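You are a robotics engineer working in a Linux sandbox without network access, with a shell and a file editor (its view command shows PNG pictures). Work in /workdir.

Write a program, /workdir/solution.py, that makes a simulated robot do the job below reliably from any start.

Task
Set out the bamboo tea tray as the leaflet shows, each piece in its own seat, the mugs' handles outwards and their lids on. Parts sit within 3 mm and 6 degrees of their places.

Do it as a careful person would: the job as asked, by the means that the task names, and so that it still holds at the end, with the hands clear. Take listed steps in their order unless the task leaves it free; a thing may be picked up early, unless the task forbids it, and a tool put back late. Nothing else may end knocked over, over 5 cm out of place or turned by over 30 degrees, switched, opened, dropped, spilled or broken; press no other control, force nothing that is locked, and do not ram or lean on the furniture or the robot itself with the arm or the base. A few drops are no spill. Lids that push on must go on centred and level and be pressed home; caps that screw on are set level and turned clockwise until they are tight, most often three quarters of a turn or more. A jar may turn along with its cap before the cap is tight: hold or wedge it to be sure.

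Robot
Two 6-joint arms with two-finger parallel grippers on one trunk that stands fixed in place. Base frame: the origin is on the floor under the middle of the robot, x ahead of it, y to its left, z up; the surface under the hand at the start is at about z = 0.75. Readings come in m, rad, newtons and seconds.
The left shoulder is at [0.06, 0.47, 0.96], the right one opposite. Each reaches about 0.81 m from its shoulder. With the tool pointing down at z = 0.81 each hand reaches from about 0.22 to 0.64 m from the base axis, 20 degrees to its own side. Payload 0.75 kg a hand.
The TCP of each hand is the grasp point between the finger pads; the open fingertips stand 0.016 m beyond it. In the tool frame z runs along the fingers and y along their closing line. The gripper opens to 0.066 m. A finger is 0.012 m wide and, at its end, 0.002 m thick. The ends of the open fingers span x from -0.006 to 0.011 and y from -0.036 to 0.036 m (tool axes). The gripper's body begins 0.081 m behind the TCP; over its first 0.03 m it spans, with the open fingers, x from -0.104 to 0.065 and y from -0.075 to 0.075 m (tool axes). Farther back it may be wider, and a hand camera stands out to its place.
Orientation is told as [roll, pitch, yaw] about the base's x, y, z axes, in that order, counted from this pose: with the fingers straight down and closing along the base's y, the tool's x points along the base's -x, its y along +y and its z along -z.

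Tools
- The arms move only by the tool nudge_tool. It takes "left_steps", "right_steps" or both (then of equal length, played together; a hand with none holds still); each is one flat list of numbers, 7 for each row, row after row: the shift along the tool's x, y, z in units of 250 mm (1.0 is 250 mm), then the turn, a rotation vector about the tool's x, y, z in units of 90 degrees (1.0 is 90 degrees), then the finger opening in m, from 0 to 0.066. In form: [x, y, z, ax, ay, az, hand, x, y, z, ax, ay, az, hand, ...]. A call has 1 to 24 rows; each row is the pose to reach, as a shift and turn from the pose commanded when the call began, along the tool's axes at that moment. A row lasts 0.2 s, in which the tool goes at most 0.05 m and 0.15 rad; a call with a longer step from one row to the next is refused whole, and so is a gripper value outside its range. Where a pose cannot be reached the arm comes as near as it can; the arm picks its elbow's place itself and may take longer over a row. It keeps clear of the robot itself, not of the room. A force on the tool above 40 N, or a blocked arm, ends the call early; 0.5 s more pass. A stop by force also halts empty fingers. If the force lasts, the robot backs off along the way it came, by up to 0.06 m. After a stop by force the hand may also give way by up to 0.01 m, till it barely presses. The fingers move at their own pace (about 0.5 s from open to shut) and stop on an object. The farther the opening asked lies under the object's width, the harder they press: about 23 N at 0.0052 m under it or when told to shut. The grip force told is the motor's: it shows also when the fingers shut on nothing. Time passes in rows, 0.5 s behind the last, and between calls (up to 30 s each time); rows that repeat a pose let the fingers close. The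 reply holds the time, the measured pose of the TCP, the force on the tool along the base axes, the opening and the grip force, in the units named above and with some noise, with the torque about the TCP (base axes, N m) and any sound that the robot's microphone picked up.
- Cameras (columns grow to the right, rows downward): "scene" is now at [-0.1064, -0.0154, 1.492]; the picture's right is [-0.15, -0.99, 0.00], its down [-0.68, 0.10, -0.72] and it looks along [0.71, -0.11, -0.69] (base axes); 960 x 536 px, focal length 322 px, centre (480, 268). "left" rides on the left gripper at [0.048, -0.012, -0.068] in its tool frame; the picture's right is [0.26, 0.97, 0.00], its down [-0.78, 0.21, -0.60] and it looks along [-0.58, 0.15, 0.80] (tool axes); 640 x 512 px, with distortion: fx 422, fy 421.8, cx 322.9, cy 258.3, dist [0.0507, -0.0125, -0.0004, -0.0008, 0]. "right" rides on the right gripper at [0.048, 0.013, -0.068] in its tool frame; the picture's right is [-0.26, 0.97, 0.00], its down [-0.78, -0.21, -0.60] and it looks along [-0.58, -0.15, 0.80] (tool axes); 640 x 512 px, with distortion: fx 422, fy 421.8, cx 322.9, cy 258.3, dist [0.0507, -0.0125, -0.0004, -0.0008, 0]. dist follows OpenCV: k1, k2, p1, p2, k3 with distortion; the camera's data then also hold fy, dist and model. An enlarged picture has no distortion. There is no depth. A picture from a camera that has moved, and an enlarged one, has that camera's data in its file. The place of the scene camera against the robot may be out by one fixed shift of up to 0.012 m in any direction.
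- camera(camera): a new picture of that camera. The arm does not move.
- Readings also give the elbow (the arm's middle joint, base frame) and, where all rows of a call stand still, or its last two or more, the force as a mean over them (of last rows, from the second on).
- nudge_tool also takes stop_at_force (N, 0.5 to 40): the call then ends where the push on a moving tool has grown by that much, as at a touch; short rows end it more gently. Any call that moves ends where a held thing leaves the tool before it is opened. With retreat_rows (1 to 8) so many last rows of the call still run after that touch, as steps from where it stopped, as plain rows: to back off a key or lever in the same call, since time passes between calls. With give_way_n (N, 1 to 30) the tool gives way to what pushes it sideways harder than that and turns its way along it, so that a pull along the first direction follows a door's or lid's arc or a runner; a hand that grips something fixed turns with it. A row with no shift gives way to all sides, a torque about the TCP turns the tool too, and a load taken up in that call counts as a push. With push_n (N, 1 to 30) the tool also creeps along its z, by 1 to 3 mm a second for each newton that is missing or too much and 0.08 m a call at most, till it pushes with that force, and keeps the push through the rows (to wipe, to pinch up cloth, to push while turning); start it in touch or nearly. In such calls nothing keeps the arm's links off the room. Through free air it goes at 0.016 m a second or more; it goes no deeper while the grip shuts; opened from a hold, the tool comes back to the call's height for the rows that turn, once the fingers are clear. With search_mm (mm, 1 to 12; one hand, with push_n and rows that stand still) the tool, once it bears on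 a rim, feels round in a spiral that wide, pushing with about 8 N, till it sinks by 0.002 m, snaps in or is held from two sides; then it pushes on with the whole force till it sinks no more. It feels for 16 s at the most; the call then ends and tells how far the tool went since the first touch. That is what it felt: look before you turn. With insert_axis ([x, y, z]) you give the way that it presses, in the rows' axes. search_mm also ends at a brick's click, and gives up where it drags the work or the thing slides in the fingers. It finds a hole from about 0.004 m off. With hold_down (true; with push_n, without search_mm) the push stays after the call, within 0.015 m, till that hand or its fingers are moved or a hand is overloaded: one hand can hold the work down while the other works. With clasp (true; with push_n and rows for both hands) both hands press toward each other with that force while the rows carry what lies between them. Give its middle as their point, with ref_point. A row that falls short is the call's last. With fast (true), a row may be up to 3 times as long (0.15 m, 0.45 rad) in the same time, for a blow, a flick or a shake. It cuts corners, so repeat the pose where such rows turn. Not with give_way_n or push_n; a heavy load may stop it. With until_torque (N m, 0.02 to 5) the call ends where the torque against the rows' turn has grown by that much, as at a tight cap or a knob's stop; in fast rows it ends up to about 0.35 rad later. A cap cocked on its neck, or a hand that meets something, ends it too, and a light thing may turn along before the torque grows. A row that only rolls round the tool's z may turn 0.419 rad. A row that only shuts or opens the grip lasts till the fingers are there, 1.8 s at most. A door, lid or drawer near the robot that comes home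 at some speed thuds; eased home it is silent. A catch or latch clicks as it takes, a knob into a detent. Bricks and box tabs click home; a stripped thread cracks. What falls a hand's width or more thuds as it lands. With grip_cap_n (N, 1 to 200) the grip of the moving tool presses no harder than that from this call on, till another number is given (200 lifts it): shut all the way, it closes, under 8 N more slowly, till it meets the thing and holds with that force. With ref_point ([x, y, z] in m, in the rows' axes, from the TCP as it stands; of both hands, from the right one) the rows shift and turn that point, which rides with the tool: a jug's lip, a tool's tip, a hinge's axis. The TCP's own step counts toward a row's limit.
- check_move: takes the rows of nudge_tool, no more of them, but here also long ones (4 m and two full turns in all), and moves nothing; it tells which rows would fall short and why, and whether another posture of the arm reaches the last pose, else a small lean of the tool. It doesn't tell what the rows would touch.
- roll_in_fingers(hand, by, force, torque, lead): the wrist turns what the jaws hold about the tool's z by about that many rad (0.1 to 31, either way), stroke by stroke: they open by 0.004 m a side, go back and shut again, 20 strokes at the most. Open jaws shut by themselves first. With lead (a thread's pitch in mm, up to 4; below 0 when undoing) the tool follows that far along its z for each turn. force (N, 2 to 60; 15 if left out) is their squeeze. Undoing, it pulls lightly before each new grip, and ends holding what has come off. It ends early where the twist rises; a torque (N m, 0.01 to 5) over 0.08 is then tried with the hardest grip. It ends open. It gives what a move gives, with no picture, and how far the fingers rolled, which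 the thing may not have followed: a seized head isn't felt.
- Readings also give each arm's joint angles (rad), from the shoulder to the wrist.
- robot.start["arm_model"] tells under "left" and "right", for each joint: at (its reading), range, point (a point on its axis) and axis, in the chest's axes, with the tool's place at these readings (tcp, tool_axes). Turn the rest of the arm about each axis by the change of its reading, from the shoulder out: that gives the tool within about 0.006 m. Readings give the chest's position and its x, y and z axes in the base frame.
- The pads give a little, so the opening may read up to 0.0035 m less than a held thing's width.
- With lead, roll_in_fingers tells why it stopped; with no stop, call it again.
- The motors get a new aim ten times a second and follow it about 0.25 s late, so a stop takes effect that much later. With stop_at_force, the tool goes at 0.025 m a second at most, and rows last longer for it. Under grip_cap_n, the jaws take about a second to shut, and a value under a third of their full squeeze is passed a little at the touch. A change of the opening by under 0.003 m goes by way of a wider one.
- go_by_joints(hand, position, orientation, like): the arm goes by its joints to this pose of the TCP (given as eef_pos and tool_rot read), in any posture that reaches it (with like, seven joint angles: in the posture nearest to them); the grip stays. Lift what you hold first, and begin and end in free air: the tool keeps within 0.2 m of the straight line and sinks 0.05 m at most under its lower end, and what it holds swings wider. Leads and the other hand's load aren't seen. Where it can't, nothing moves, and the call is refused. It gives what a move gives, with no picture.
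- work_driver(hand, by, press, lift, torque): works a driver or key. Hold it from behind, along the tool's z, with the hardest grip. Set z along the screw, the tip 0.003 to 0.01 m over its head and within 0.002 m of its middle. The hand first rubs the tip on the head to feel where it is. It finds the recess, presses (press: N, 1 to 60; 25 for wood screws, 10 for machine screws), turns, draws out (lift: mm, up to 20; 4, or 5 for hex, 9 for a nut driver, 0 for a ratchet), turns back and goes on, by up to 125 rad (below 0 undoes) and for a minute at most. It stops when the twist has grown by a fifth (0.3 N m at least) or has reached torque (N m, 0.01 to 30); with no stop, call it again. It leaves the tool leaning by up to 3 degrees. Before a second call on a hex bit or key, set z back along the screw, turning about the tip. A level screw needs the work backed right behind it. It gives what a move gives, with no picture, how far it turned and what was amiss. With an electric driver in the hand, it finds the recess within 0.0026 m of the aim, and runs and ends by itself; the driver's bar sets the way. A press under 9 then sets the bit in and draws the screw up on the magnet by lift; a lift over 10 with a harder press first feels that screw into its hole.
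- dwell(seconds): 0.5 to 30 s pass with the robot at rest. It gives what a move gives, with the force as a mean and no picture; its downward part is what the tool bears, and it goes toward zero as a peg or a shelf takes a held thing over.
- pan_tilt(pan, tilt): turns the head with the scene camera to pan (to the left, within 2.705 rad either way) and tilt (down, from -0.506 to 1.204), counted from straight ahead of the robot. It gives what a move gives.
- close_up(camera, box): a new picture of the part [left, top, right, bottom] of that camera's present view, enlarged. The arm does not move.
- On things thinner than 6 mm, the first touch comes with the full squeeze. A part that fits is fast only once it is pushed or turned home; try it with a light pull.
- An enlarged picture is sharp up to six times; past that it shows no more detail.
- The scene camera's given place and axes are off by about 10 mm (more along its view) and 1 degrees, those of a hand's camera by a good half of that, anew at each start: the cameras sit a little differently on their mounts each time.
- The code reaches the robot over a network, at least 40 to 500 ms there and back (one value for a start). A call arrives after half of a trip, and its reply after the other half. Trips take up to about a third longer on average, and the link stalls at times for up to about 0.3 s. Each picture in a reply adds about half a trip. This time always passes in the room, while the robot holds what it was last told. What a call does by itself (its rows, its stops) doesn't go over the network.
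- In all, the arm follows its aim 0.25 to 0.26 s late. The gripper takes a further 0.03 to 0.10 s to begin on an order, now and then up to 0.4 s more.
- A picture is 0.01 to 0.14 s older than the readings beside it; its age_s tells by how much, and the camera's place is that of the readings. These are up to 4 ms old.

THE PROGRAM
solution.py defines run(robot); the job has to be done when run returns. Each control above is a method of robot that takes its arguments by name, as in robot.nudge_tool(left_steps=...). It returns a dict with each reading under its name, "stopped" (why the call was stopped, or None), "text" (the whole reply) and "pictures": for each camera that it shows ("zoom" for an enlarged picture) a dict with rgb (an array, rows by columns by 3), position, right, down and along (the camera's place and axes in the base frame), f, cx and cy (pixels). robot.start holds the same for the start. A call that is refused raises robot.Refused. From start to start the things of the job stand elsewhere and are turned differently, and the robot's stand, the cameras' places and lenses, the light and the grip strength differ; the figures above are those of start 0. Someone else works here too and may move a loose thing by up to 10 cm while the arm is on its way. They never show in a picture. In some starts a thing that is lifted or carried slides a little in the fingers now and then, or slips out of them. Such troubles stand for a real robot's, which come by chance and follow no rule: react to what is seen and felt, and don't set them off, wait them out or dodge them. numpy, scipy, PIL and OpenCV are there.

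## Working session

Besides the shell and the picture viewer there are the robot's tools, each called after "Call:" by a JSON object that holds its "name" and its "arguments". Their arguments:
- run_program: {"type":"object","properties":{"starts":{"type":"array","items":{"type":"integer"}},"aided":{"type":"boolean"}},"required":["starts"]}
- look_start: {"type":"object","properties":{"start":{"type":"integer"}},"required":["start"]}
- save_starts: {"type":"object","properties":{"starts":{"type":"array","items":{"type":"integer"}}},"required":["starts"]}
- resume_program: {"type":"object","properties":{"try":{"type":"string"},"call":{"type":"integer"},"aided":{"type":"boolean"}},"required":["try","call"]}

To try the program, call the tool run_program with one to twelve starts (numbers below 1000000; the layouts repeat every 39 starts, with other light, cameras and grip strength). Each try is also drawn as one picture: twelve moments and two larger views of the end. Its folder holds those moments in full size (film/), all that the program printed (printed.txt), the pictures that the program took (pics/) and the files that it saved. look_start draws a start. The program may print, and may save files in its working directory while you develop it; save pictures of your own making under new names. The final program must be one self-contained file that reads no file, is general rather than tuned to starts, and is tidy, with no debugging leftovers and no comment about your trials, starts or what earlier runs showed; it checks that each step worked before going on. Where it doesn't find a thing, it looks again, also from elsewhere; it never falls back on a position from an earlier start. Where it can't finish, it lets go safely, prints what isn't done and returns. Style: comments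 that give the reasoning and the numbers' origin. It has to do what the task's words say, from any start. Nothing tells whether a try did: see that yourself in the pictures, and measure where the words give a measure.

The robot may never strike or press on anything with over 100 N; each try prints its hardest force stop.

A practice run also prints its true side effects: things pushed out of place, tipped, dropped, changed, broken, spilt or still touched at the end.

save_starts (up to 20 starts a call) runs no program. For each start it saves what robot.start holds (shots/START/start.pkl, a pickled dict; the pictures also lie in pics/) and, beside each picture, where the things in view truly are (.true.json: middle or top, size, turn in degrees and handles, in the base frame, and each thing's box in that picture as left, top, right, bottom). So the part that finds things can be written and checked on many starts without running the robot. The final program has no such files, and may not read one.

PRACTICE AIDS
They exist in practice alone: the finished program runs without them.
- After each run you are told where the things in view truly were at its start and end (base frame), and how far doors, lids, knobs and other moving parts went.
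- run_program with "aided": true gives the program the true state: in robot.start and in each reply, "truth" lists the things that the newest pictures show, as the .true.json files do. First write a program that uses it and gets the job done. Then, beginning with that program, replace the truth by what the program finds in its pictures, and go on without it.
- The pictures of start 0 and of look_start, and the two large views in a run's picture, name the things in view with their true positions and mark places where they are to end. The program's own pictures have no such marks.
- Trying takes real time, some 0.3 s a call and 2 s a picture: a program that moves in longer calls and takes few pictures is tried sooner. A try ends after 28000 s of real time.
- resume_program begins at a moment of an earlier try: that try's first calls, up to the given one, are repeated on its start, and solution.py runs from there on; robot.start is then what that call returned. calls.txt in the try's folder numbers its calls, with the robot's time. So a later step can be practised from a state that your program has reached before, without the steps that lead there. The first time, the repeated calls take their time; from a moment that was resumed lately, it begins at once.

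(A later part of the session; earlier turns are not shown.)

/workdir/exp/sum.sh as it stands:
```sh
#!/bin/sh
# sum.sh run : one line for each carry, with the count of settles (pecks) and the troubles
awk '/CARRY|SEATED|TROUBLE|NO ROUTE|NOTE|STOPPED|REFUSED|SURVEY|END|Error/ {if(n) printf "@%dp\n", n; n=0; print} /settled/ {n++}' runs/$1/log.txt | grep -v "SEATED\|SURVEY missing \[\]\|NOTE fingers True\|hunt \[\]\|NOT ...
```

```bash
cd /workdir && for s in 22 23 24; do echo "=== $s"; sh exp/sum.sh 018_start$s; done
```

```text
=== 22

c41 tray [-0 0 0]
c41 tray [-0 0 0]
c41 tray [-0 0 0]
c41 organiser [540 -311 778] R2 w42 40>40 @2p
c89 coffee stick [305 -286 800] R2 w12 60>60 @2p
c142 coffee stick [304 -386 800] R5 w12 20>40 HAND L0 w12 30>50 @1p
c204 sugar stick [305 -236 800] R1 w12 50>50 @1p
c244 sugar stick [304 -336 800] R3 w12 50>50 seat drop 8 @1p
c285 divider [385 -222 784] R2 w4 40>40 @2p
c337 plan NO ROUTE ['divider']
c387 divider [385 -271 783] R0 w4 30>30 @2p
c444 milk [384 -400 771] R0 w39 10>10 @1p
c482 milk [277 -10 764] R0 w39 0>0 @1p
c516 red carton [260 -498 782] R2 w27 50>50 @1p
c565 yellow carton [464 -390 790] R0 w27 40>40 @1p
c611 green carton [270 -141 782] R0 w27 30>30 @1p
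c654 spoon [517 321 771] tilt 1 L0 w6 1>0 @1p
c691 spoon [357 322 770] tilt 1 L1 w5 10>10
c703 STOPPED stopped in row 17 (Lhand): the held thing Lthe tool; the commanded pose is now the measured one
c703 TROUBLE in move stopped in row 17 (Lhand): the held thing Lthe tool; the commanded pose is now the measured one
c717 spoon [390 131 791] tilt 3 L1 w5 7>10
c723 rethink in pick 
c723 spoon [396 133 782] tilt 3 L2 w6 3>0
c733 TROUBLE in pick the Lhand missed the spoon
c741 spoon [397 133 781] tilt 2 L2 w7 9>10
c751 TROUBLE in pick the Lhand missed the spoon (..5) @1p
c832 mug [574 516 792] L1 w5 20>20 @1p
c877 mug [625 248 796] tilt 8 L2 w5 22>30 @3p
c933 infuser [429 246 790] L0 w56 30>30 @1p
c984 infuser [433 500 782] L0 w56 0>0 @1p
c1028 lid [256 253 770] tilt 16 L0 w16 14>30 @1p
c1058 lid [314 453 769] tilt 15 L0 w16 13>10 @1p
c1110 SURVEY missing ['infuser']
c1110 votes org+7 cof+2 cof+2 sug+4 sug+3 div+2 div+0 mil+3 mil+5 red+5 yel+4 gre+4 spo+6 spo+7 mug+5 mug+3 inf-2 inf+0 lid+3 lid+
c1110 plan NO ROUTE ['infuser']
c1114 SURVEY missing ['infuser']
c1114 hunt ['infuser']
c1150 plan NO ROUTE ['infuser']
c1150 clearing None.0
c1150 uncovering None (..1)
c1157 hunt ['infuser'] (..1)
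c1193 clearing None.0
c1193 uncovering None (..3)
c1238 clearing None.0
c1238 uncovering None (..3)
c1282 clearing None.0
c1282 uncovering None (..3)
c1325 clearing None.0
c1325 uncovering None (..2)
 if _S['t'] > _S.get('limit', 1e9) or os.path.exists('/workdir/STOP'): raise SystemError('time limit')
SystemError: time limit
c1372 END
=== 23

c41 tray [0 -0 -0]
c41 tray [0 -0 -0]
c41 tray [0 -0 -0]
c41 organiser [534 -319 778] R0 w42 30>30 @2p
c89 coffee stick [300 -291 800] R2 w12 50>50 @1p
c131 coffee stick [297 -391 801] R5 w12 20>40 HAND L0 w12 30>50 @1p
c189 sugar stick [299 -241 800] R1 w12 50>50 @1p
c231 sugar stick [297 -341 800] R3 w12 50>50 seat drop 8 @3p
c298 divider [379 -227 783] R1 w4 50>50 @3p
c363 divider [378 -278 783] R0 w4 30>30 @1p
c405 milk [376 -406 771] tilt 1 R0 w39 10>10 @1p
c436 plan NO ROUTE ['milk']
c447 SURVEY missing ['milk']
c447 hunt ['milk']
c465 plan NO ROUTE ['milk']
c465 clearing None.0
c465 uncovering None (..1)
c472 clearing None.0
c472 uncovering None (..1)
c476 clearing None.8
c476 uncovering None (..1)
c527 clearing None.0
c527 uncovering mug
c527 mug [553 389 800] L0 w5 0>0 relay [458 229 758]
c554 SURVEY missing ['milk'] (..1)
c554 clearing None.0
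c554 uncovering mug
c554 mug [644 258 792] L0 w5 20>20 relay [361 367 758] (..2)
c581 clearing None.0
c581 uncovering red carton
c581 red carton [457 -319 790] R0 w27 0>0 relay [280 10 750] (..2)
c607 clearing None.0
c607 uncovering yellow carton
c607 yellow carton [457 -397 790] R0 w27 0>0 relay [525 -238 758] (..2)
c634 clearing None.0
c634 uncovering infuser
c634 infuser [277 393 790] L0 w56 10>10 relay [577 235 758] (..2)
c659 clearing None.0
c659 uncovering infuser
c659 infuser [263 135 782] L0 w56 0>0 relay [446 370 758] (..1)
c686 red carton [281 9 782] L1 w27 20>20 @1p
c733 yellow carton [525 -238 790] R2 w43 40>40 seat drop 22 @2p
c786 green carton [274 -114 782] tilt 1 R0 w27 30>30 @1p
c833 spoon [522 312 770] tilt 2 L0 w6 2>0 @1p
c870 spoon [549 485 755] tilt 3 L1 w5 11>10
c878 rethink in pick 
c878 spoon [552 478 756] tilt 1 L3 w6 1>0
c902 rethink in put_down 
c902 new leg L4 w6 0>7 relay [384 -32 765]
c910 spoon [369 -23 775] tilt 2 R0 w6 2>0
c922 TROUBLE in pick the Rhand missed the spoon (..1)
c931 spoon [371 -22 774] tilt 2 R0 w6 2>0 @2p
c975 mug [371 380 800] L1 w5 20>20 @1p
c1010 mug [473 227 800] L0 w5 0>0 @1p
c1042 infuser [447 371 790] L0 w56 30>30 @1p
c1083 infuser [576 235 789] L0 w56 20>20 @1p
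c1123 lid [361 514 764] L0 w16 30>30 @1p
c1154 lid [332 236 772] L0 w16 0>0 @1p (..1)
c1207 votes org+7 cof+4 cof+3 sug+4 sug+2 div+2 div+2 mil+6 mil+0 red+5 yel+5 gre+6 spo+6 spo+7 mug+7 mug+4 inf+4 inf+3 lid+4 lid+ (..2)
c1211 hunt ['milk'] (..1)
c1215 clearing None.0
c1215 uncovering None (..3)
c1258 clearing None.6
c1258 uncovering None (..1)
c1312 clearing None.0
c1312 uncovering None (..2)
 if _S['t'] > _S.get('limit', 1e9) or os.path.exists('/workdir/STOP'): raise SystemError('time limit')
SystemError: time limit
c1355 END
=== 24

c41 SURVEY missing ['spoon']
c69 tray [-39 5 -0]
c69 tray [-39 5 -0]
c69 tray [-39 5 -0]
c69 organiser [691 -267 777] R8 w4 40>40 relay [510 21 766]
c89 organiser [509 20 786] L2 w4 30>30 @1p
c130 coffee stick [455 -240 800] R5 w12 20>40 HAND L0 w12 30>50 @1p
c193 coffee stick [454 -341 800] R5 w12 20>40 HAND L0 w12 30>50 @4p
c284 sugar stick [456 -190 800] L4 w12 60>60 @1p
c327 sugar stick [455 -291 800] R5 w12 50>40 HAND L0 w12 30>20 @1p
c394 plan NO ROUTE ['divider', 'divider']
c405 SURVEY missing ['spoon']
c413 divider [536 -176 784] R6 w4 30>40 HAND L0 w4 30>40 @1p
c482 divider [536 -227 784] R8 w4 20>40 HAND L0 w4 40>60 seat drop 16 @3p
c575 milk [535 -285 771] tilt 1 R1 w39 39>40 @1p
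c612 milk [441 -443 764] R0 w39 30>30 @1p
c642 red carton [616 -267 790] R5 w43 30>30 relay [472 9 766]
c661 red carton [470 9 798] L1 w43 40>40 seat drop 15 @1p
c709 yellow carton [615 -346 790] R6 w27 0>0 relay [462 -88 766]
c732 yellow carton [461 -89 797] L3 w43 60>59 seat drop 15 @1p
c784 plan NO ROUTE ['green carton'] (..1)
c799 plan NO ROUTE ['green carton']
c799 clearing None.0
c799 uncovering None (..1)
c808 clearing None.0
c808 uncovering None (..1)
c818 clearing None.0
c818 uncovering None (..1)
c828 clearing None.0
c828 uncovering None (..2)
c837 clearing None.0
c837 uncovering None (..1)
c846 spoon [512 368 771] tilt 1 L1 w5 10>10 @1p
c879 plan NO ROUTE ['spoon'] (..1)
c891 hunt ['spoon']
c893 spoon [707 314 766] tilt 3 L8 w6 26>20 relay [487 165 766]
c917 spoon [494 167 772] L2 w6 20>20 @1p
c953 mug [718 502 798] tilt 10 L6 w5 25>30 relay [508 296 758]
c977 mug [521 308 800] L1 w5 30>30 @1p
c1021 mug [797 264 792] L10 w6 57>50 relay [460 298 758]
c1036 STOPPED stopped in row 4 (Lhand): the force on the tool passed its limit at 40 N (the readings are from after the stop); the
c1036 TROUBLE in move stopped in row 4 (Lhand): the force on the tool passed its limit at 40 N (the readings are from after the st
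c1047 mug [785 267 878] tilt 3 L4 w7 55>54 relay [484 314 758]
c1048 STOPPED stopped in row 4 (Lhand): the force on the tool passed its limit at 40 N (the readings are from after the stop); the
c1048 TROUBLE in move stopped in row 4 (Lhand): the force on the tool passed its limit at 40 N (the readings are from after the st
c1055 set_down mug
c1069 mug [716 301 800] L4 w5 30>30 relay [511 281 758]
c1088 mug [497 272 800] L0 w5 0>0 @1p
c1121 infuser [584 443 790] L1 w56 30>30 @1p
c1170 infuser [596 284 790] L0 w56 10>10 @1p
c1215 lid [434 478 772] L0 w16 30>30 @1p
c1243 lid [561 562 764] L0 w16 0>0 @1p
c1301 votes org+7 cof+6 cof+4 sug+6 sug+4 div+3 div+5 mil+5 mil+5 red+7 yel+7 gre+0 spo+7 spo+7 mug+5 mug+6 inf+4 inf+3 lid+5 lid+ (..2)
c1307 clearing None.5
c1307 uncovering None (..1)
c1316 clearing None.4
c1316 uncovering None (..1)
c1325 clearing None.5
c1325 uncovering None (..1)
c1334 clearing None.3
c1334 uncovering None (..1)
c1343 clearing None.4
c1343 uncovering None
c1373 votes org+7 cof+3 cof+2 sug+4 sug+2 div+2 div+1 mil+6 mil+6 red+4 yel+5 gre+0 spo+3 spo+5 mug+5 mug+4 inf+0 inf+3 lid+2 lid+ (..2)
c1379 clearing None.9
c1379 uncovering None (..1)
c1388 clearing None.5
c1388 uncovering None
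 if _S['t'] > _S.get('limit', 1e9) or os.path.exists('/workdir/STOP'): raise SystemError('time limit')
SystemError: time limit
c1397 END
```

```bash
cd /workdir && cat src/k_route.py
```

```text
# --------------------------------------------------------------------------
# Routes.  A piece goes to its seat in one grip where one arm reaches both ends
# with it; else it is set down on the way, or passed from hand to hand.
# --------------------------------------------------------------------------

def other_side(side):
    return SIDES[1 - SIDES.index(side)]


class Seat:
    """A piece's place, given in the frame of what carries it.

    depth: how far above its place a piece first meets the seat's rim.
    slack: how far it may be off sideways and still go in.
    drops: heights over its place at which it may be let go, once the seat guides it.
    """

    def __init__(self, name, base, place, depth, slack, drops=(0,)):
        self.kind, self.base, self.place = KINDS[name], base, np.array(place) * MM
        self.depth, self.slack, self.drops = depth * MM, slack * MM, np.array(drops) * MM
        self.rot = turn(np.sign(place[1]) * np.pi / 2 * Z) if name == "mug" else np.eye(3)
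        self.piece = None

    def carrier(self):
        return self.base.piece if isinstance(self.base, Seat) else self.base

    def pose(self):
        base = self.carrier().pose
        if isinstance(self.base, Seat):
            base = self.base.kind.aligned(base, self.base.pose())
        return base @ pose_of(self.rot, self.place)

    def goals(self, route):
        """The poses in which a piece may be let go, their drops and their costs; none if something lies there."""
        likes, middle = self.kind.likes(), self.kind.mesh.middle
        core = middle + (self.kind.skin - middle) * [0.8, 0.8, 1]
        barred = route.terrain.headroom(shifted(self.pose(), self.depth * Z)[None], core)[0, 0] < -4 * MM
        drops = np.repeat(self.drops, len(likes))
        return (shifted(np.tile(self.pose() @ likes, (len(self.drops), 1, 1)), drops[:, None] * Z), drops,
                drops / (25 * MM) + (np.inf if barred else 0))

    def holds(self, piece):
        """Whether a piece is in this seat.

        A piece that is down in its seat cannot be over 2 mm off sideways, so the tests that count
        are those of height and angle.  They are well within the task's 3 mm and 6 degrees, except
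        for slim pieces, which lean by up to 4 degrees in their holes.  A piece that has passed
        is not taken out again for what may be the error of a distant look.
        """
        if not (piece.known and piece.kind is self.kind and self.carrier()):
            return False
        pose = self.pose()
        way = piece.middle - apply(pose, piece.mesh.middle)
        errors = np.array([np.linalg.norm(way[:2]) / (3.5 * MM), way[2] / (2.4 * MM), -way[2] / (6 * MM),
                           self.kind.apart(piece.pose, pose) / ((6.5 if self.kind.is_slim else 4) * DEG)])
        return errors.max() < (1.3 if piece is self.piece else 1)

    def lodge(self):
        """Ties its piece to the carrier.  A glimpse past other things can lead an estimate astray;
        that is undone here, and left for the last inspection to decide."""
        piece = self.piece
        if not self.holds(piece):
            piece.put(self.kind.aligned(self.pose(), piece.pose), piece.slack(1.5 * DEG, 0.8 * MM),
                      self.carrier())
        elif piece.parent is not self.carrier():
            piece.put(piece.pose, piece.slack(1.5 * DEG, 0.8 * MM), self.carrier())
        piece.lodged = True


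class Aside:
    """Stands in for a seat where a piece only has to get out of the way: off the tray, and far from a point."""

    depth = 0.0

    def __init__(self, point):
        self.point = point

    def goals(self, route):
        spots, costs = route.free_spots(400 if route.kind.spins else 80, route.kind.rests[:1])
        kept = ((np.linalg.norm(spots[:, :2, 3] - self.point[:2], axis=1) > 0.17)
                & (distances(route.scene.tray.kind.solids, apply(inv(route.scene.tray.pose), spots[:, :3, 3]))
                   > 20 * MM))
        spots = (spots[kept][:100, None] @ route.likes).reshape(-1, 4, 4)
        return spots, np.zeros(len(spots)), np.repeat(costs[kept][:100], len(route.likes))

    @staticmethod
    def holds(piece):
        return False


class Leg:
    """One carry: the arm, its grip, the piece's pose as planned and as gripped, and where to."""

    def __init__(self, cost, side, grips, origin, tool):
        self.cost, self.side, self.origin = cost, side, origin
        self.grip, self.width, self.opening = grips.poses[0], grips.widths[0], grips.openings[0]
        self.gripped, self.first_opening = tool @ inv(self.grip), self.opening
        self.target, self.drop, self.seated, self.taker = None, 0.0, False, None


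class Route:
    RELAY, HANDOVER = 2.5, 3.0  # as much as a cramped and far-stretched grip costs

    def __init__(self, scene, piece, seat, rng, without=()):
        self.scene, self.piece, self.seat, self.rng = scene, piece, seat, rng
        self.kind, self.grips = piece.kind, grips_of(piece.kind).shunning(piece.tried_grips)
        self.holder = next((arm for arm in scene.arms if arm.held is piece), None)
        if self.holder:  # its present grip comes first, and is the only one to start with
            self.grips = Grips([inv(piece.pose) @ self.holder.pose, *self.grips.poses],
                               [self.holder.width + PAD_GIVE, *self.grips.widths], [0, *self.grips.costs])
        self.terrain = Terrain(scene, [piece, *without])
        self.likes = self.kind.likes()
        self.goals, self.drops, self.goal_costs = seat.goals(self)
        self.spots, self.spot_costs = np.zeros((0, 4, 4)), np.zeros(0)

    def rate(self, side, grips, poses, rise):
        """The cost of each grip (columns) on the piece at each pose (rows)."""
        return self.rate_tools(side, poses[:, None] @ grips.poses, grips.openings, rise)

    def rate_tools(self, side, tools, openings, rise):
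        cost = effort(side, tools, rise)
        for opening in np.unique(openings):
            chosen = np.isfinite(cost) & (openings == opening)
            cost[chosen] += self.terrain.crowding(side, tools[chosen], opening)
        return cost

    def picks(self, stage):
        """Tool poses to start with (rows) for each grip (columns), their openings and each arm's costs.

        Closing fingers can also turn a loose piece a little, if they start wider apart.
        """
        grips, pose = self.grips, self.piece.pose
        if self.holder:
            costs = {side: np.full((1, len(grips.costs)), np.inf) for side in SIDES}
            costs[self.holder.side][0, 0] = 0
            return (pose @ grips.poses)[None], grips.openings[None], costs
        poses = pose @ self.likes
        if self.kind.name == "divider" and pose[2, 2] < 0.7:  # either end may go down
            poses = np.vstack([poses, poses @ self.kind.upended])
        turns = [0 * Z]
        if stage and not self.scene.is_held_fast(self.piece):
            light = self.kind.mass < 0.1
            swivels = light and bool(self.kind.spins or pose[2, 2] < 0.7)
            ways = [7 * X, 7 * Y] + [16 * Z] * swivels + [20 * X, 20 * Y] * (light and stage > 1)
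            turns += [sign * way * DEG for way in ways for sign in (1, -1)]
        square = poses[:, None] @ grips.poses @ pose_of(pos=PAD)
        tools = np.tile(square, (len(turns), 1, 1, 1))
        tools[..., :3, :3] = np.vstack([turn(way) @ square[..., :3, :3] for way in turns])
        tools = tools @ pose_of(pos=-PAD)
        angles = np.repeat(np.linalg.norm(turns, axis=1), len(poses))[:, None]
        openings = np.minimum(grips.openings + 8 * MM * (angles > 10 * DEG), WIDE_OPEN).round(4)
        extra = grips.costs + (angles > 0) + angles / (15 * DEG)
        return tools, openings, {side: self.rate_tools(side, tools, openings, 40 * MM) + extra
                                 for side in SIDES}

    def free_spots(self, count, rests):
        """Random poses in which the piece would lie level, with room around it."""
        terrain, found = self.terrain, []
        for rest in rests:
            rot, tries = upright_turn(rest), 2500
            skin = self.kind.skin @ rot.T
            foot = skin[skin[:, 2] < skin[:, 2].min() + 1.5 * MM]
            poses = np.tile(np.eye(4), (tries, 1, 1))
            poses[:, :3, :3] = about(2, self.rng.uniform(0, 2 * np.pi, tries))
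            poses[:, :2, 3] = self.rng.normal([0.36, 0], [0.1, 0.14], (tries, 2))
            poses = poses[self.scene.open_ground.ravel()[terrain.cells(poses[:, :3, 3])]]
            under = terrain.cells(spread_over(poses, foot))
            floor = terrain.levels[under, 0].max(axis=1)
            poses[:, 2, 3] = floor - skin[:, 2].min()
            room = terrain.headroom(poses, skin)
            # The foot may bridge a pocket, if it is borne near its edge in each of eight directions.
            outward = (foot - foot.mean(axis=0))[:, :2] @ circle(0, 0, 1, 8).T
            borne = (terrain.lows[under] > floor[:, None] - 1 * MM) @ (outward >= 0.7 * outward.max(axis=0))
            good = (borne.all(axis=1) & (floor < TABLE_Z + 17 * MM) & (room[:, 3] > -1 * MM)
                    & self.scene.open_ground.ravel()[under].all(axis=1))
            cost = 0.3 * (room[:, 4] < -1 * MM) + 1.5 * (rest[2] < 0.9) + self.scene.brink(poses[:, :3, 3])
            found += list(zip(poses[good] @ pose_of(rot), cost[good]))[:count]
        return (np.array([pose for pose, _ in found]).reshape(-1, 4, 4),
                np.array([cost for _, cost in found]))

    def to_seat(self, side, grips):
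        return self.rate(side, grips, self.goals, self.seat.depth + 15 * MM) + self.goal_costs[:, None]

    def lay_relays(self, useful, rests, legs):
        """Picks spots on the way, each with the cost of going on from it in up to so many legs."""
        spots, own = self.free_spots(120 if self.kind.spins else 25, rests)
        self.spots = (spots[:, None] @ self.likes).reshape(-1, 4, 4)
        grips = {side: self.grips.only(useful[side]) for side in SIDES}
        there = {side: self.rate(side, grips[side], self.spots, 40 * MM).reshape(
            len(spots), len(self.likes), len(useful[side])).min(axis=1) for side in SIDES}
        onward = {side: self.to_seat(side, grips[side]).min(axis=0) for side in SIDES}
        for _ in range(legs):
            costs = self.RELAY + own + np.hstack([there[side] + grips[side].costs + onward[side]
                                                  for side in SIDES]).min(axis=1, initial=np.inf)
            onward = {side: np.minimum(onward[side], (there[side] + costs[:, None]).min(
                axis=0, initial=np.inf)) for side in SIDES}
        kept = np.argsort(costs)[:min(np.isfinite(costs).sum(), 60)]
        self.spots = (spots[kept, None] @ self.likes).reshape(-1, 4, 4)
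        self.spot_costs = np.repeat(costs[kept], len(self.likes))

    def onward(self, side, grips):
        """The cost of each way on (rows: goals, then spots) with each grip (columns)."""
        return np.vstack([self.to_seat(side, grips),
                          self.rate(side, grips, self.spots, 40 * MM) + self.spot_costs[:, None]])

    def aim(self, leg, grip):
        """Sets a leg's target for a grip, and returns what is left of the route's cost."""
        costs = self.onward(leg.side, Grips([grip], [leg.width], [0]))[:, 0]
        row = np.argmin(costs)
        if np.isfinite(costs[row]):
            leg.seated = row < len(self.goals) and isinstance(self.seat, Seat)
            leg.drop = self.drops[row] if leg.seated else 0.0
            leg.target = shifted(np.vstack([self.goals, self.spots])[row], -leg.drop * Z)
        return costs[row]

    def offers(self, side):
        """Tool poses in which a hand holds a piece out to the other, with their costs."""
        toward = 1 if side == "right" else -1
        rots = [turn(toward * bearing * DEG * Z) @ turn(-lean * DEG * Y) @ FINGERS_DOWN
                @ turn(roll * DEG * Z) for bearing in (60, 90) for lean in (20, 40, 60)
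                for roll in range(0, 360, 30)]
        # Well over the counter, so that a piece that slips is not lost.
        x = max(0.38, self.scene.home[0] - 0.15)
        tools = np.array([pose_of(rot, np.array([x, 0, z]) - rot @ PAD)
                          for z in (0.88, 0.93) for rot in rots])
        costs = effort(side, tools) + 6 * (tools[:, 2, 3] - 0.88)
        costs[self.terrain.headroom(tools, hand_points(side, 0.03))[:, 4] < 20 * MM] = np.inf
        return tools[np.isfinite(costs)], costs[np.isfinite(costs)]

    def handover(self, side, giving, taking, limit):
        """The cheapest passing of the piece under a limit: its cost, both grips, and the poses."""
        grips, taker, best = self.grips, other_side(side), None
        offers, offer_costs = self.offers(side)
        takes = np.argsort(taking)[:min(np.isfinite(taking).sum(), 80)]
        spun = (self.likes[:, None] @ grips.poses[takes]).reshape(-1, 4, 4)
        takes = np.tile(takes, len(self.likes))
        for give in np.argsort(giving)[:60]:
            if giving[give] + taking.min() + self.HANDOVER + 0.5 > limit:
                break
            relative = inv(grips.poses[give]) @ spun
            near = np.flatnonzero((relative[:, 2, 2] < np.cos(65 * DEG)) & (np.linalg.norm(
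                spread_over(relative, PAD[None])[:, 0] - PAD, axis=1) > 14 * MM))
            pieces = offers @ inv(grips.poses[give])
            lowest = self.terrain.headroom(pieces, self.kind.skin)[:, 4]
            costs = (effort(taker, offers[:, None] @ relative[near]) + taking[takes[near]]
                     + np.where(lowest > 15 * MM, offer_costs, np.inf)[:, None]
                     + giving[give] + self.HANDOVER)
            solids = hand_solids(side, grips.openings[give])
            for column in np.argsort(costs.min(axis=0))[:25]:
                take, points = takes[near[column]], hand_points(taker, grips.openings[takes[near[column]]])
                if costs[:, column].min() >= limit:
                    break
                gap = distances(solids, apply(relative[near[column]], points)).min()
                if gap > 3 * MM:
                    tools = offers @ relative[near[column]]
                    total = costs[:, column] + 0.5 * (gap < 6 * MM) + np.where(
                        self.terrain.headroom(tools, points)[:, 4] > 20 * MM, 0, np.inf)
                    row = np.argmin(total)
                    if total[row] < limit:
                        limit = total[row]
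                        best = limit, give, take, pieces[row], tools[row]
        return best

    def first_leg(self):
        """The first leg of the cheapest route, or None.  Longer routes are tried only at need."""
        grips, best = self.grips, None
        if not np.isfinite(self.goal_costs).any():
            return None
        seat = {side: self.to_seat(side, grips).min(axis=0) + grips.costs for side in SIDES}

        def leg_for(cost, side, grip):
            row = np.argmin(picks[side][:, grip])
            leg = Leg(cost, side, grips.only([grip]), self.piece.pose, tools[row, grip])
            leg.first_opening = openings[row, grip]
            return leg

        for stage in range(3):
            tools, openings, picks = self.picks(stage)
            pick = {side: picks[side].min(axis=0) for side in SIDES}
            if stage:
                most = 30 if stage == 1 else 200
                useful = {side: np.unique(np.concatenate(
                    [np.argsort(cost)[:min(np.isfinite(cost).sum(), most)]
                     for cost in (pick[side], seat[side])]
                    + [self.rng.permutation(len(grips.costs))[:100 * (stage - 1)]])) for side in SIDES}
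                if not self.kind.is_slim:
                    self.lay_relays(useful, self.kind.rests[:1 if stage == 1 else 3], stage)
            onward = {side: seat[side] - grips.costs for side in SIDES}
            best = None
            for side in SIDES:
                if stage:
                    onward[side][useful[side]] = self.onward(side, grips.only(useful[side])).min(axis=0)
                total = pick[side] + onward[side]
                grip = np.argmin(total)
                if total[grip] < (best.cost if best else np.inf):
                    best = leg_for(total[grip], side, grip)
                    self.aim(best, best.grip)
            # Thin pieces do not stand by themselves; others are passed only as a last resort.
            for side in SIDES if stage > (not self.kind.is_slim) else ():
                taker = other_side(side)
                passed = self.handover(side, pick[side], onward[taker] + grips.costs,
                                       best.cost if best else 30)
                if passed:
                    cost, give, take, offered, taken = passed
                    best = leg_for(cost, side, give)
                    best.target, best.taker = offered, Leg(0, taker, grips.only([take]), offered, taken)
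                    self.aim(best.taker, best.taker.grip)
            if best and best.cost < (3.5, 12, np.inf)[stage]:
                break
        return best
```

```bash
cd /workdir && cat src/j_grips.py
```

```text
# --------------------------------------------------------------------------
# Grips, and the room that a hand needs.
# --------------------------------------------------------------------------

def grip_sites(name):
    """Where a piece can be held: point, closing axis, width, depth (all mm) and a cost.

    The depth is how far the fingertips go beyond the point.  Sites cost more the farther
    they lie from the middle of the weight, or the less they leave to hold on to.
    """
    if "stick" in name:
        return [((0, 0, z), X, 12, 3.5, cost)
                for z, cost in ((73, 0), (62, 0.1), (52, 0.4), (42, 0.6), (30, 1))]
    if "carton" in name:
        return ([((0, y, z), X, 27, 5, abs(y) / 40 + cost)
                 for y in (0, 11, -11) for z, cost in ((50, 0), (57, 0.3), (32, 0.3))]
                + [((0, 0, z), Y, 43, 5, cost) for z, cost in ((50, 0.1), (57, 0.4), (32, 0.3))])
    if name == "mug":
        # Too wide for the jaws, it is pinched by its wall, clear of the handle; see on_wall.
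        # Toppled with its rim out of reach, it is held across its body, short of the widest place.
        return ([((0, 0, z), turn(angle * DEG * Z) @ X, 4, 3, cost)
                 for angle in range(40, 321, 20) for z, cost in ((73, 0), (77.5, 0.8))]
                + [(turn(angle * DEG * Z) @ (9.5, 0, z), turn(angle * DEG * Z) @ Y, 63, 0, cost)
                   for angle in range(90, 271, 15) for z, cost in ((36, 7), (24, 8))])
    return {
        "divider": [((x, 0, z), Y, 3.5, 5, abs(x) / 30 + (45 - z) / 40)
                    for x in (0, 8, -8) for z in (45, 34, 22)]
                   + [((0, y, 26), X, 34, 3, 2) for y in (1.5, -1.5)],
        "organiser": [((0, y, 28), X, 42, 5, abs(y) / 50) for y in (0, 25, -25, 50, -50)]
                     + [((x, 0, 31), X, 6, 5, 0.8) for x in (18, -18)]
                     + [((0, y, 32), Y, 4, 5, 1.5) for y in (75, -75)],
        "tray": [((x, 0, 15), Y, 31.4, 2, 0) for x in (-88, -60)],
        "milk": [((0, 0, 25.5), X, 39, 7, 0), ((0, 0, 9), X, 31, 3, 1.5)],
        "spoon": [((0, 0, 9), Y, 5.7, 4, 0), ((13, 0, 8.5), Y, 5.3, 3, 0.3), ((-16, 0, 7), Y, 7, 3, 0.5),
                  ((0, 0, 9), Y, 5.7, 1.8, 1.5), ((-16, 0, 7), Y, 7, 1.5, 2), ((-34, 0, 4.7), Y, 8.3, 2, 2.5)],
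        "infuser": [((0, 0, 60), X, 56, 3.5, 0), ((0, 0, 61), X, 56, 2, 0.5),
                    ((0, 0, 28), X, 52, 4, 1.5)],
        "lid": [((0, 0, 19), X, 16, 4, 0), ((0, 0, 21), X, 16, 3, 0.2), ((0, 0, 8), X, 60, 3, 2)],
    }[name]


FINGER_GAP = 5 * MM  # on each side of a piece; several times the error of a looked-at grip
BODY_POINTS = {side: HANDS[side].surface_points(11 * MM) for side in SIDES}


@functools.cache
def finger_points(opening):
    """Points on both fingers at an opening: dense on the slim ends, sparse on the roots."""
    sections = np.array(FINGER)
    points = []
    for z in (17.2, 14, 10, 5, 0, -6, -12, -20, -28, -37, -47):
        a, b, inner, outer = (np.interp(z, sections[:, 0], column) for column in sections.T[1:])
        points += [(x, y, z) for x in np.linspace(a, b, 3 if z > -10 else 5) for y in (inner, outer)]
    points += list(itertools.product(*(np.linspace(low, high, count) for low, high, count
                                       in zip(*FINGER_ROOT, (5, 2, 2)))))
    points = np.array(points) * MM + opening / 2 * Y
    return np.vstack([points, points * [1, -1, 1]])


def hand_points(side, opening):
    return np.vstack([finger_points(opening), BODY_POINTS[side]])


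def hand_solids(side, opening):
    """Boxes around a hand; the tapering fingers are taken in short lengths."""
    sections, half = np.array(FINGER), opening / 2 / MM
    blocks = [FINGER_ROOT]
    for low, high in itertools.pairwise((-47, -30, -15, -5, 4, 11, 17.2)):
        a, b, _, outer = (np.interp(low, sections[:, 0], column) for column in sections.T[1:])
        blocks.append(((a, 0, low), (b, outer, high)))
    corners = [(np.array(pair) + half * Y) * [1, sign, 1] for pair in blocks for sign in (1, -1)]
    corners += HAND_BLOCKS + [np.array(CAMERA_BLOCK) * [1, 1 if side == "right" else -1, 1]]
    return [box(np.min(pair, axis=0), np.max(pair, axis=0)) for pair in corners]


def spread_over(poses, points):
    """Points carried by each of many poses."""
    return points @ np.swapaxes(poses[..., :3, :3], -1, -2) + poses[..., None, :3, 3]


class Grips:
    """Tool poses in a piece's frame, with the width between the pads and a cost for each."""

    def __init__(self, poses, widths, costs):
        self.poses, self.widths, self.costs = np.array(poses), np.array(widths), np.array(costs)
        self.openings = np.minimum(self.widths + 2 * FINGER_GAP, WIDE_OPEN).round(4)

    def only(self, chosen):
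        return Grips(self.poses[chosen], self.widths[chosen], self.costs[chosen])

    def shunning(self, tried):
        """The same grips, dearer within some 30 degrees and 15 mm of those tried in vain."""
        costs = self.costs.copy()
        for pose in tried:
            change = (self.poses - pose)[:, :3]
            costs += 1.5 * np.exp(-2 * np.sum(change[..., :3] ** 2, axis=(1, 2))
                                  - np.sum((change @ np.append(PAD, 1) / (15 * MM)) ** 2, axis=1))
        return Grips(self.poses, self.widths, costs)


def on_wall(pose, outward):
    """Moves a grip from the mug's axis to its wall: the pose, and what the wall's curve adds to its width.

    Leaning fingers span a chord of the rim, which is centred here.  The shares of the chord's
    bulge are from fitting the fingers' shape to the wall.
    """
    points, sideways = apply(pose, finger_points(0.0)), np.cross(Z, outward)
    chord = points[points[:, 2] < 85 * MM] @ sideways
    bulge = np.ptp(chord) ** 2 / (8 * 30 * MM)
    shift = (31.6 * MM - 0.45 * bulge) * outward - 0.4 * (chord.max() + chord.min()) * sideways
    return shifted(pose, shift), 0.6 * bulge


@functools.cache
def grips_of(kind):
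    """Every site with every lean about its closing axis, as far as the piece leaves room."""
    found = []
    for point, axis, width, depth, cost in grip_sites(kind.name):
        # For a piece that is alike when turned half round, half the leans say all.
        for lean, sign in itertools.product(range(-170 if kind.spins == 1 else 0, 181, 10), (1, -1)):
            along = turn(lean * DEG * axis) @ -Z
            rot = np.column_stack([np.cross(sign * axis, along), sign * axis, along])
            pose = pose_of(rot, (point - rot @ [PAD[0] / MM, 0, FINGER[-1][0] - depth]) * MM)
            pose, extra = on_wall(pose, axis) if kind.name == "mug" and width < 7 else (pose, 0.0)
            held = round(width * MM + extra, 3 if extra else 4)
            deepest = 5 * MM if kind.is_board else 1 * MM  # a board's solids leave out its grooves
            if (extra < 4 * MM
                    and distances(kind.solids, apply(pose, finger_points(held))).min() > -deepest
                    and distances(kind.solids, apply(pose, BODY_POINTS["left"])).min() > 5 * MM):
                found.append((pose, held, cost + 0.3 * (extra / MM) ** 2))
    return Grips(*zip(*found))


def effort(side, tools, rise=0.0):
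    """The cost of tool poses to an arm; infinite unless it reaches them, also lifted by rise."""
    joints, spare = joints_for(side, tools)
    if rise:
        wrist = tools[..., :3, 3] - WRIST_TO_TCP * tools[..., :3, 2] + rise * Z - SHOULDER[side]
        spare = np.minimum(spare, ARM_SPAN - np.linalg.norm(wrist, axis=-1))
    # The limits leave room for the joints' offsets.  With the elbow or the wrist nearly
    # straight, the arm follows small steps badly.
    within = np.all((joints > [-1.9, -1.2, 0.3, -1.9, 0.3, -2.85])
                    & (joints < [1.9, 1.185, 2.8, 1.9, 1.85, 2.85]), axis=-1) & (spare > 5 * MM)
    lean = np.arccos(np.clip(-tools[..., 2, 2], -1, 1))
    cost = (0.7 * lean ** 2 + 2.5 * np.maximum(1 - spare / (45 * MM), 0) ** 2
            + np.maximum((joints[..., 1] - 1.12) / 0.065, 0) ** 2
            + np.maximum(1.5 - joints[..., 4] / 0.45, 0) ** 2
            + 0.02 * joints[..., 5] ** 2 + 0.05 * joints[..., 3] ** 2
            + 0.4 * np.maximum(-tools[..., 2, 0], 0))  # from below, the camera sees less
    return np.where(within & (lean < 85 * DEG), cost, np.inf)


class Terrain:
    """The heights of all that stands on the counter.  What is free here is free from above."""

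    CELL = 2 * MM
    CORNER, SHAPE = np.array([-0.1, -0.9]), (540, 900)
    MARGINS = (0, 1, 2, 4, 9)  # in cells

    def __init__(self, scene, without=()):
        self.heights = np.full(self.SHAPE, TABLE_Z, np.float32)
        faces = []
        for thing in scene.things():
            if thing not in without:
                corners = apply(thing.pose, thing.mesh.points)[thing.mesh.triangles]
                faces.append(corners[thing.mesh.normals @ thing.pose[2, :3] > 0.02])
        faces = np.vstack(faces)
        tops = faces[:, :, 2].max(axis=1)
        outlines = np.round(16 * (faces[:, :, :2] - self.CORNER) / self.CELL).astype(np.int32)
        for face in np.argsort(tops):
            cv2.fillConvexPoly(self.heights, outlines[face, :, ::-1].copy(), tops[face], cv2.LINE_8, 4)
        # The narrow margins bar a grip, the wide ones only cost; so they get what is merely suspected.
        self.levels = np.stack([
            cv2.dilate(np.maximum(self.heights, scene.clutter if margin < 4 else scene.suspected),
                       cv2.getStructuringElement(cv2.MORPH_ELLIPSE, (2 * margin + 1,) * 2)).ravel()
            for margin in self.MARGINS], axis=1)
        self.lows = cv2.erode(self.heights, np.ones((5, 5))).ravel()  # the lowest within 4 mm

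    @classmethod
    def cells(cls, points):
        index = ((points[..., :2] - cls.CORNER) / cls.CELL + 0.5).astype(int)
        return (index[..., 0].clip(0, cls.SHAPE[0] - 1) * cls.SHAPE[1]
                + index[..., 1].clip(0, cls.SHAPE[1] - 1))

    def headroom(self, poses, points):
        """How high some points are over the terrain widened by 0, 2, 4, 8 and 18 mm (n x 5)."""
        out = [np.zeros((0, self.levels.shape[1]))]
        for first in range(0, len(poses), 200):
            world = spread_over(poses[first:first + 200], points).astype(np.float32)
            out.append((world[..., 2:] - self.levels[self.cells(world)]).min(axis=1))
        return np.vstack(out)

    def crowding(self, side, tools, opening):
        """The cost of a hand's nearness to things; infinite where it would touch."""
        cost = np.full(len(tools), np.inf)
        fingers = self.headroom(tools, finger_points(opening))
        free = (fingers[:, 0] > -0.7 * MM) & (fingers[:, 1] > -2 * MM)  # tips may graze the floor
        body = self.headroom(tools[free], BODY_POINTS[side])
        near = ((fingers[free, 2:4] < -1 * MM) @ [0.8, 0.3] + 0.3 * (fingers[free, 0] < 1 * MM)
                + (body[:, 3:] < [8 * MM, 15 * MM]) @ [0.7, 0.2])
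        cost[free] = np.where(body[:, 2] > 4 * MM, near, np.inf)
        return cost
```

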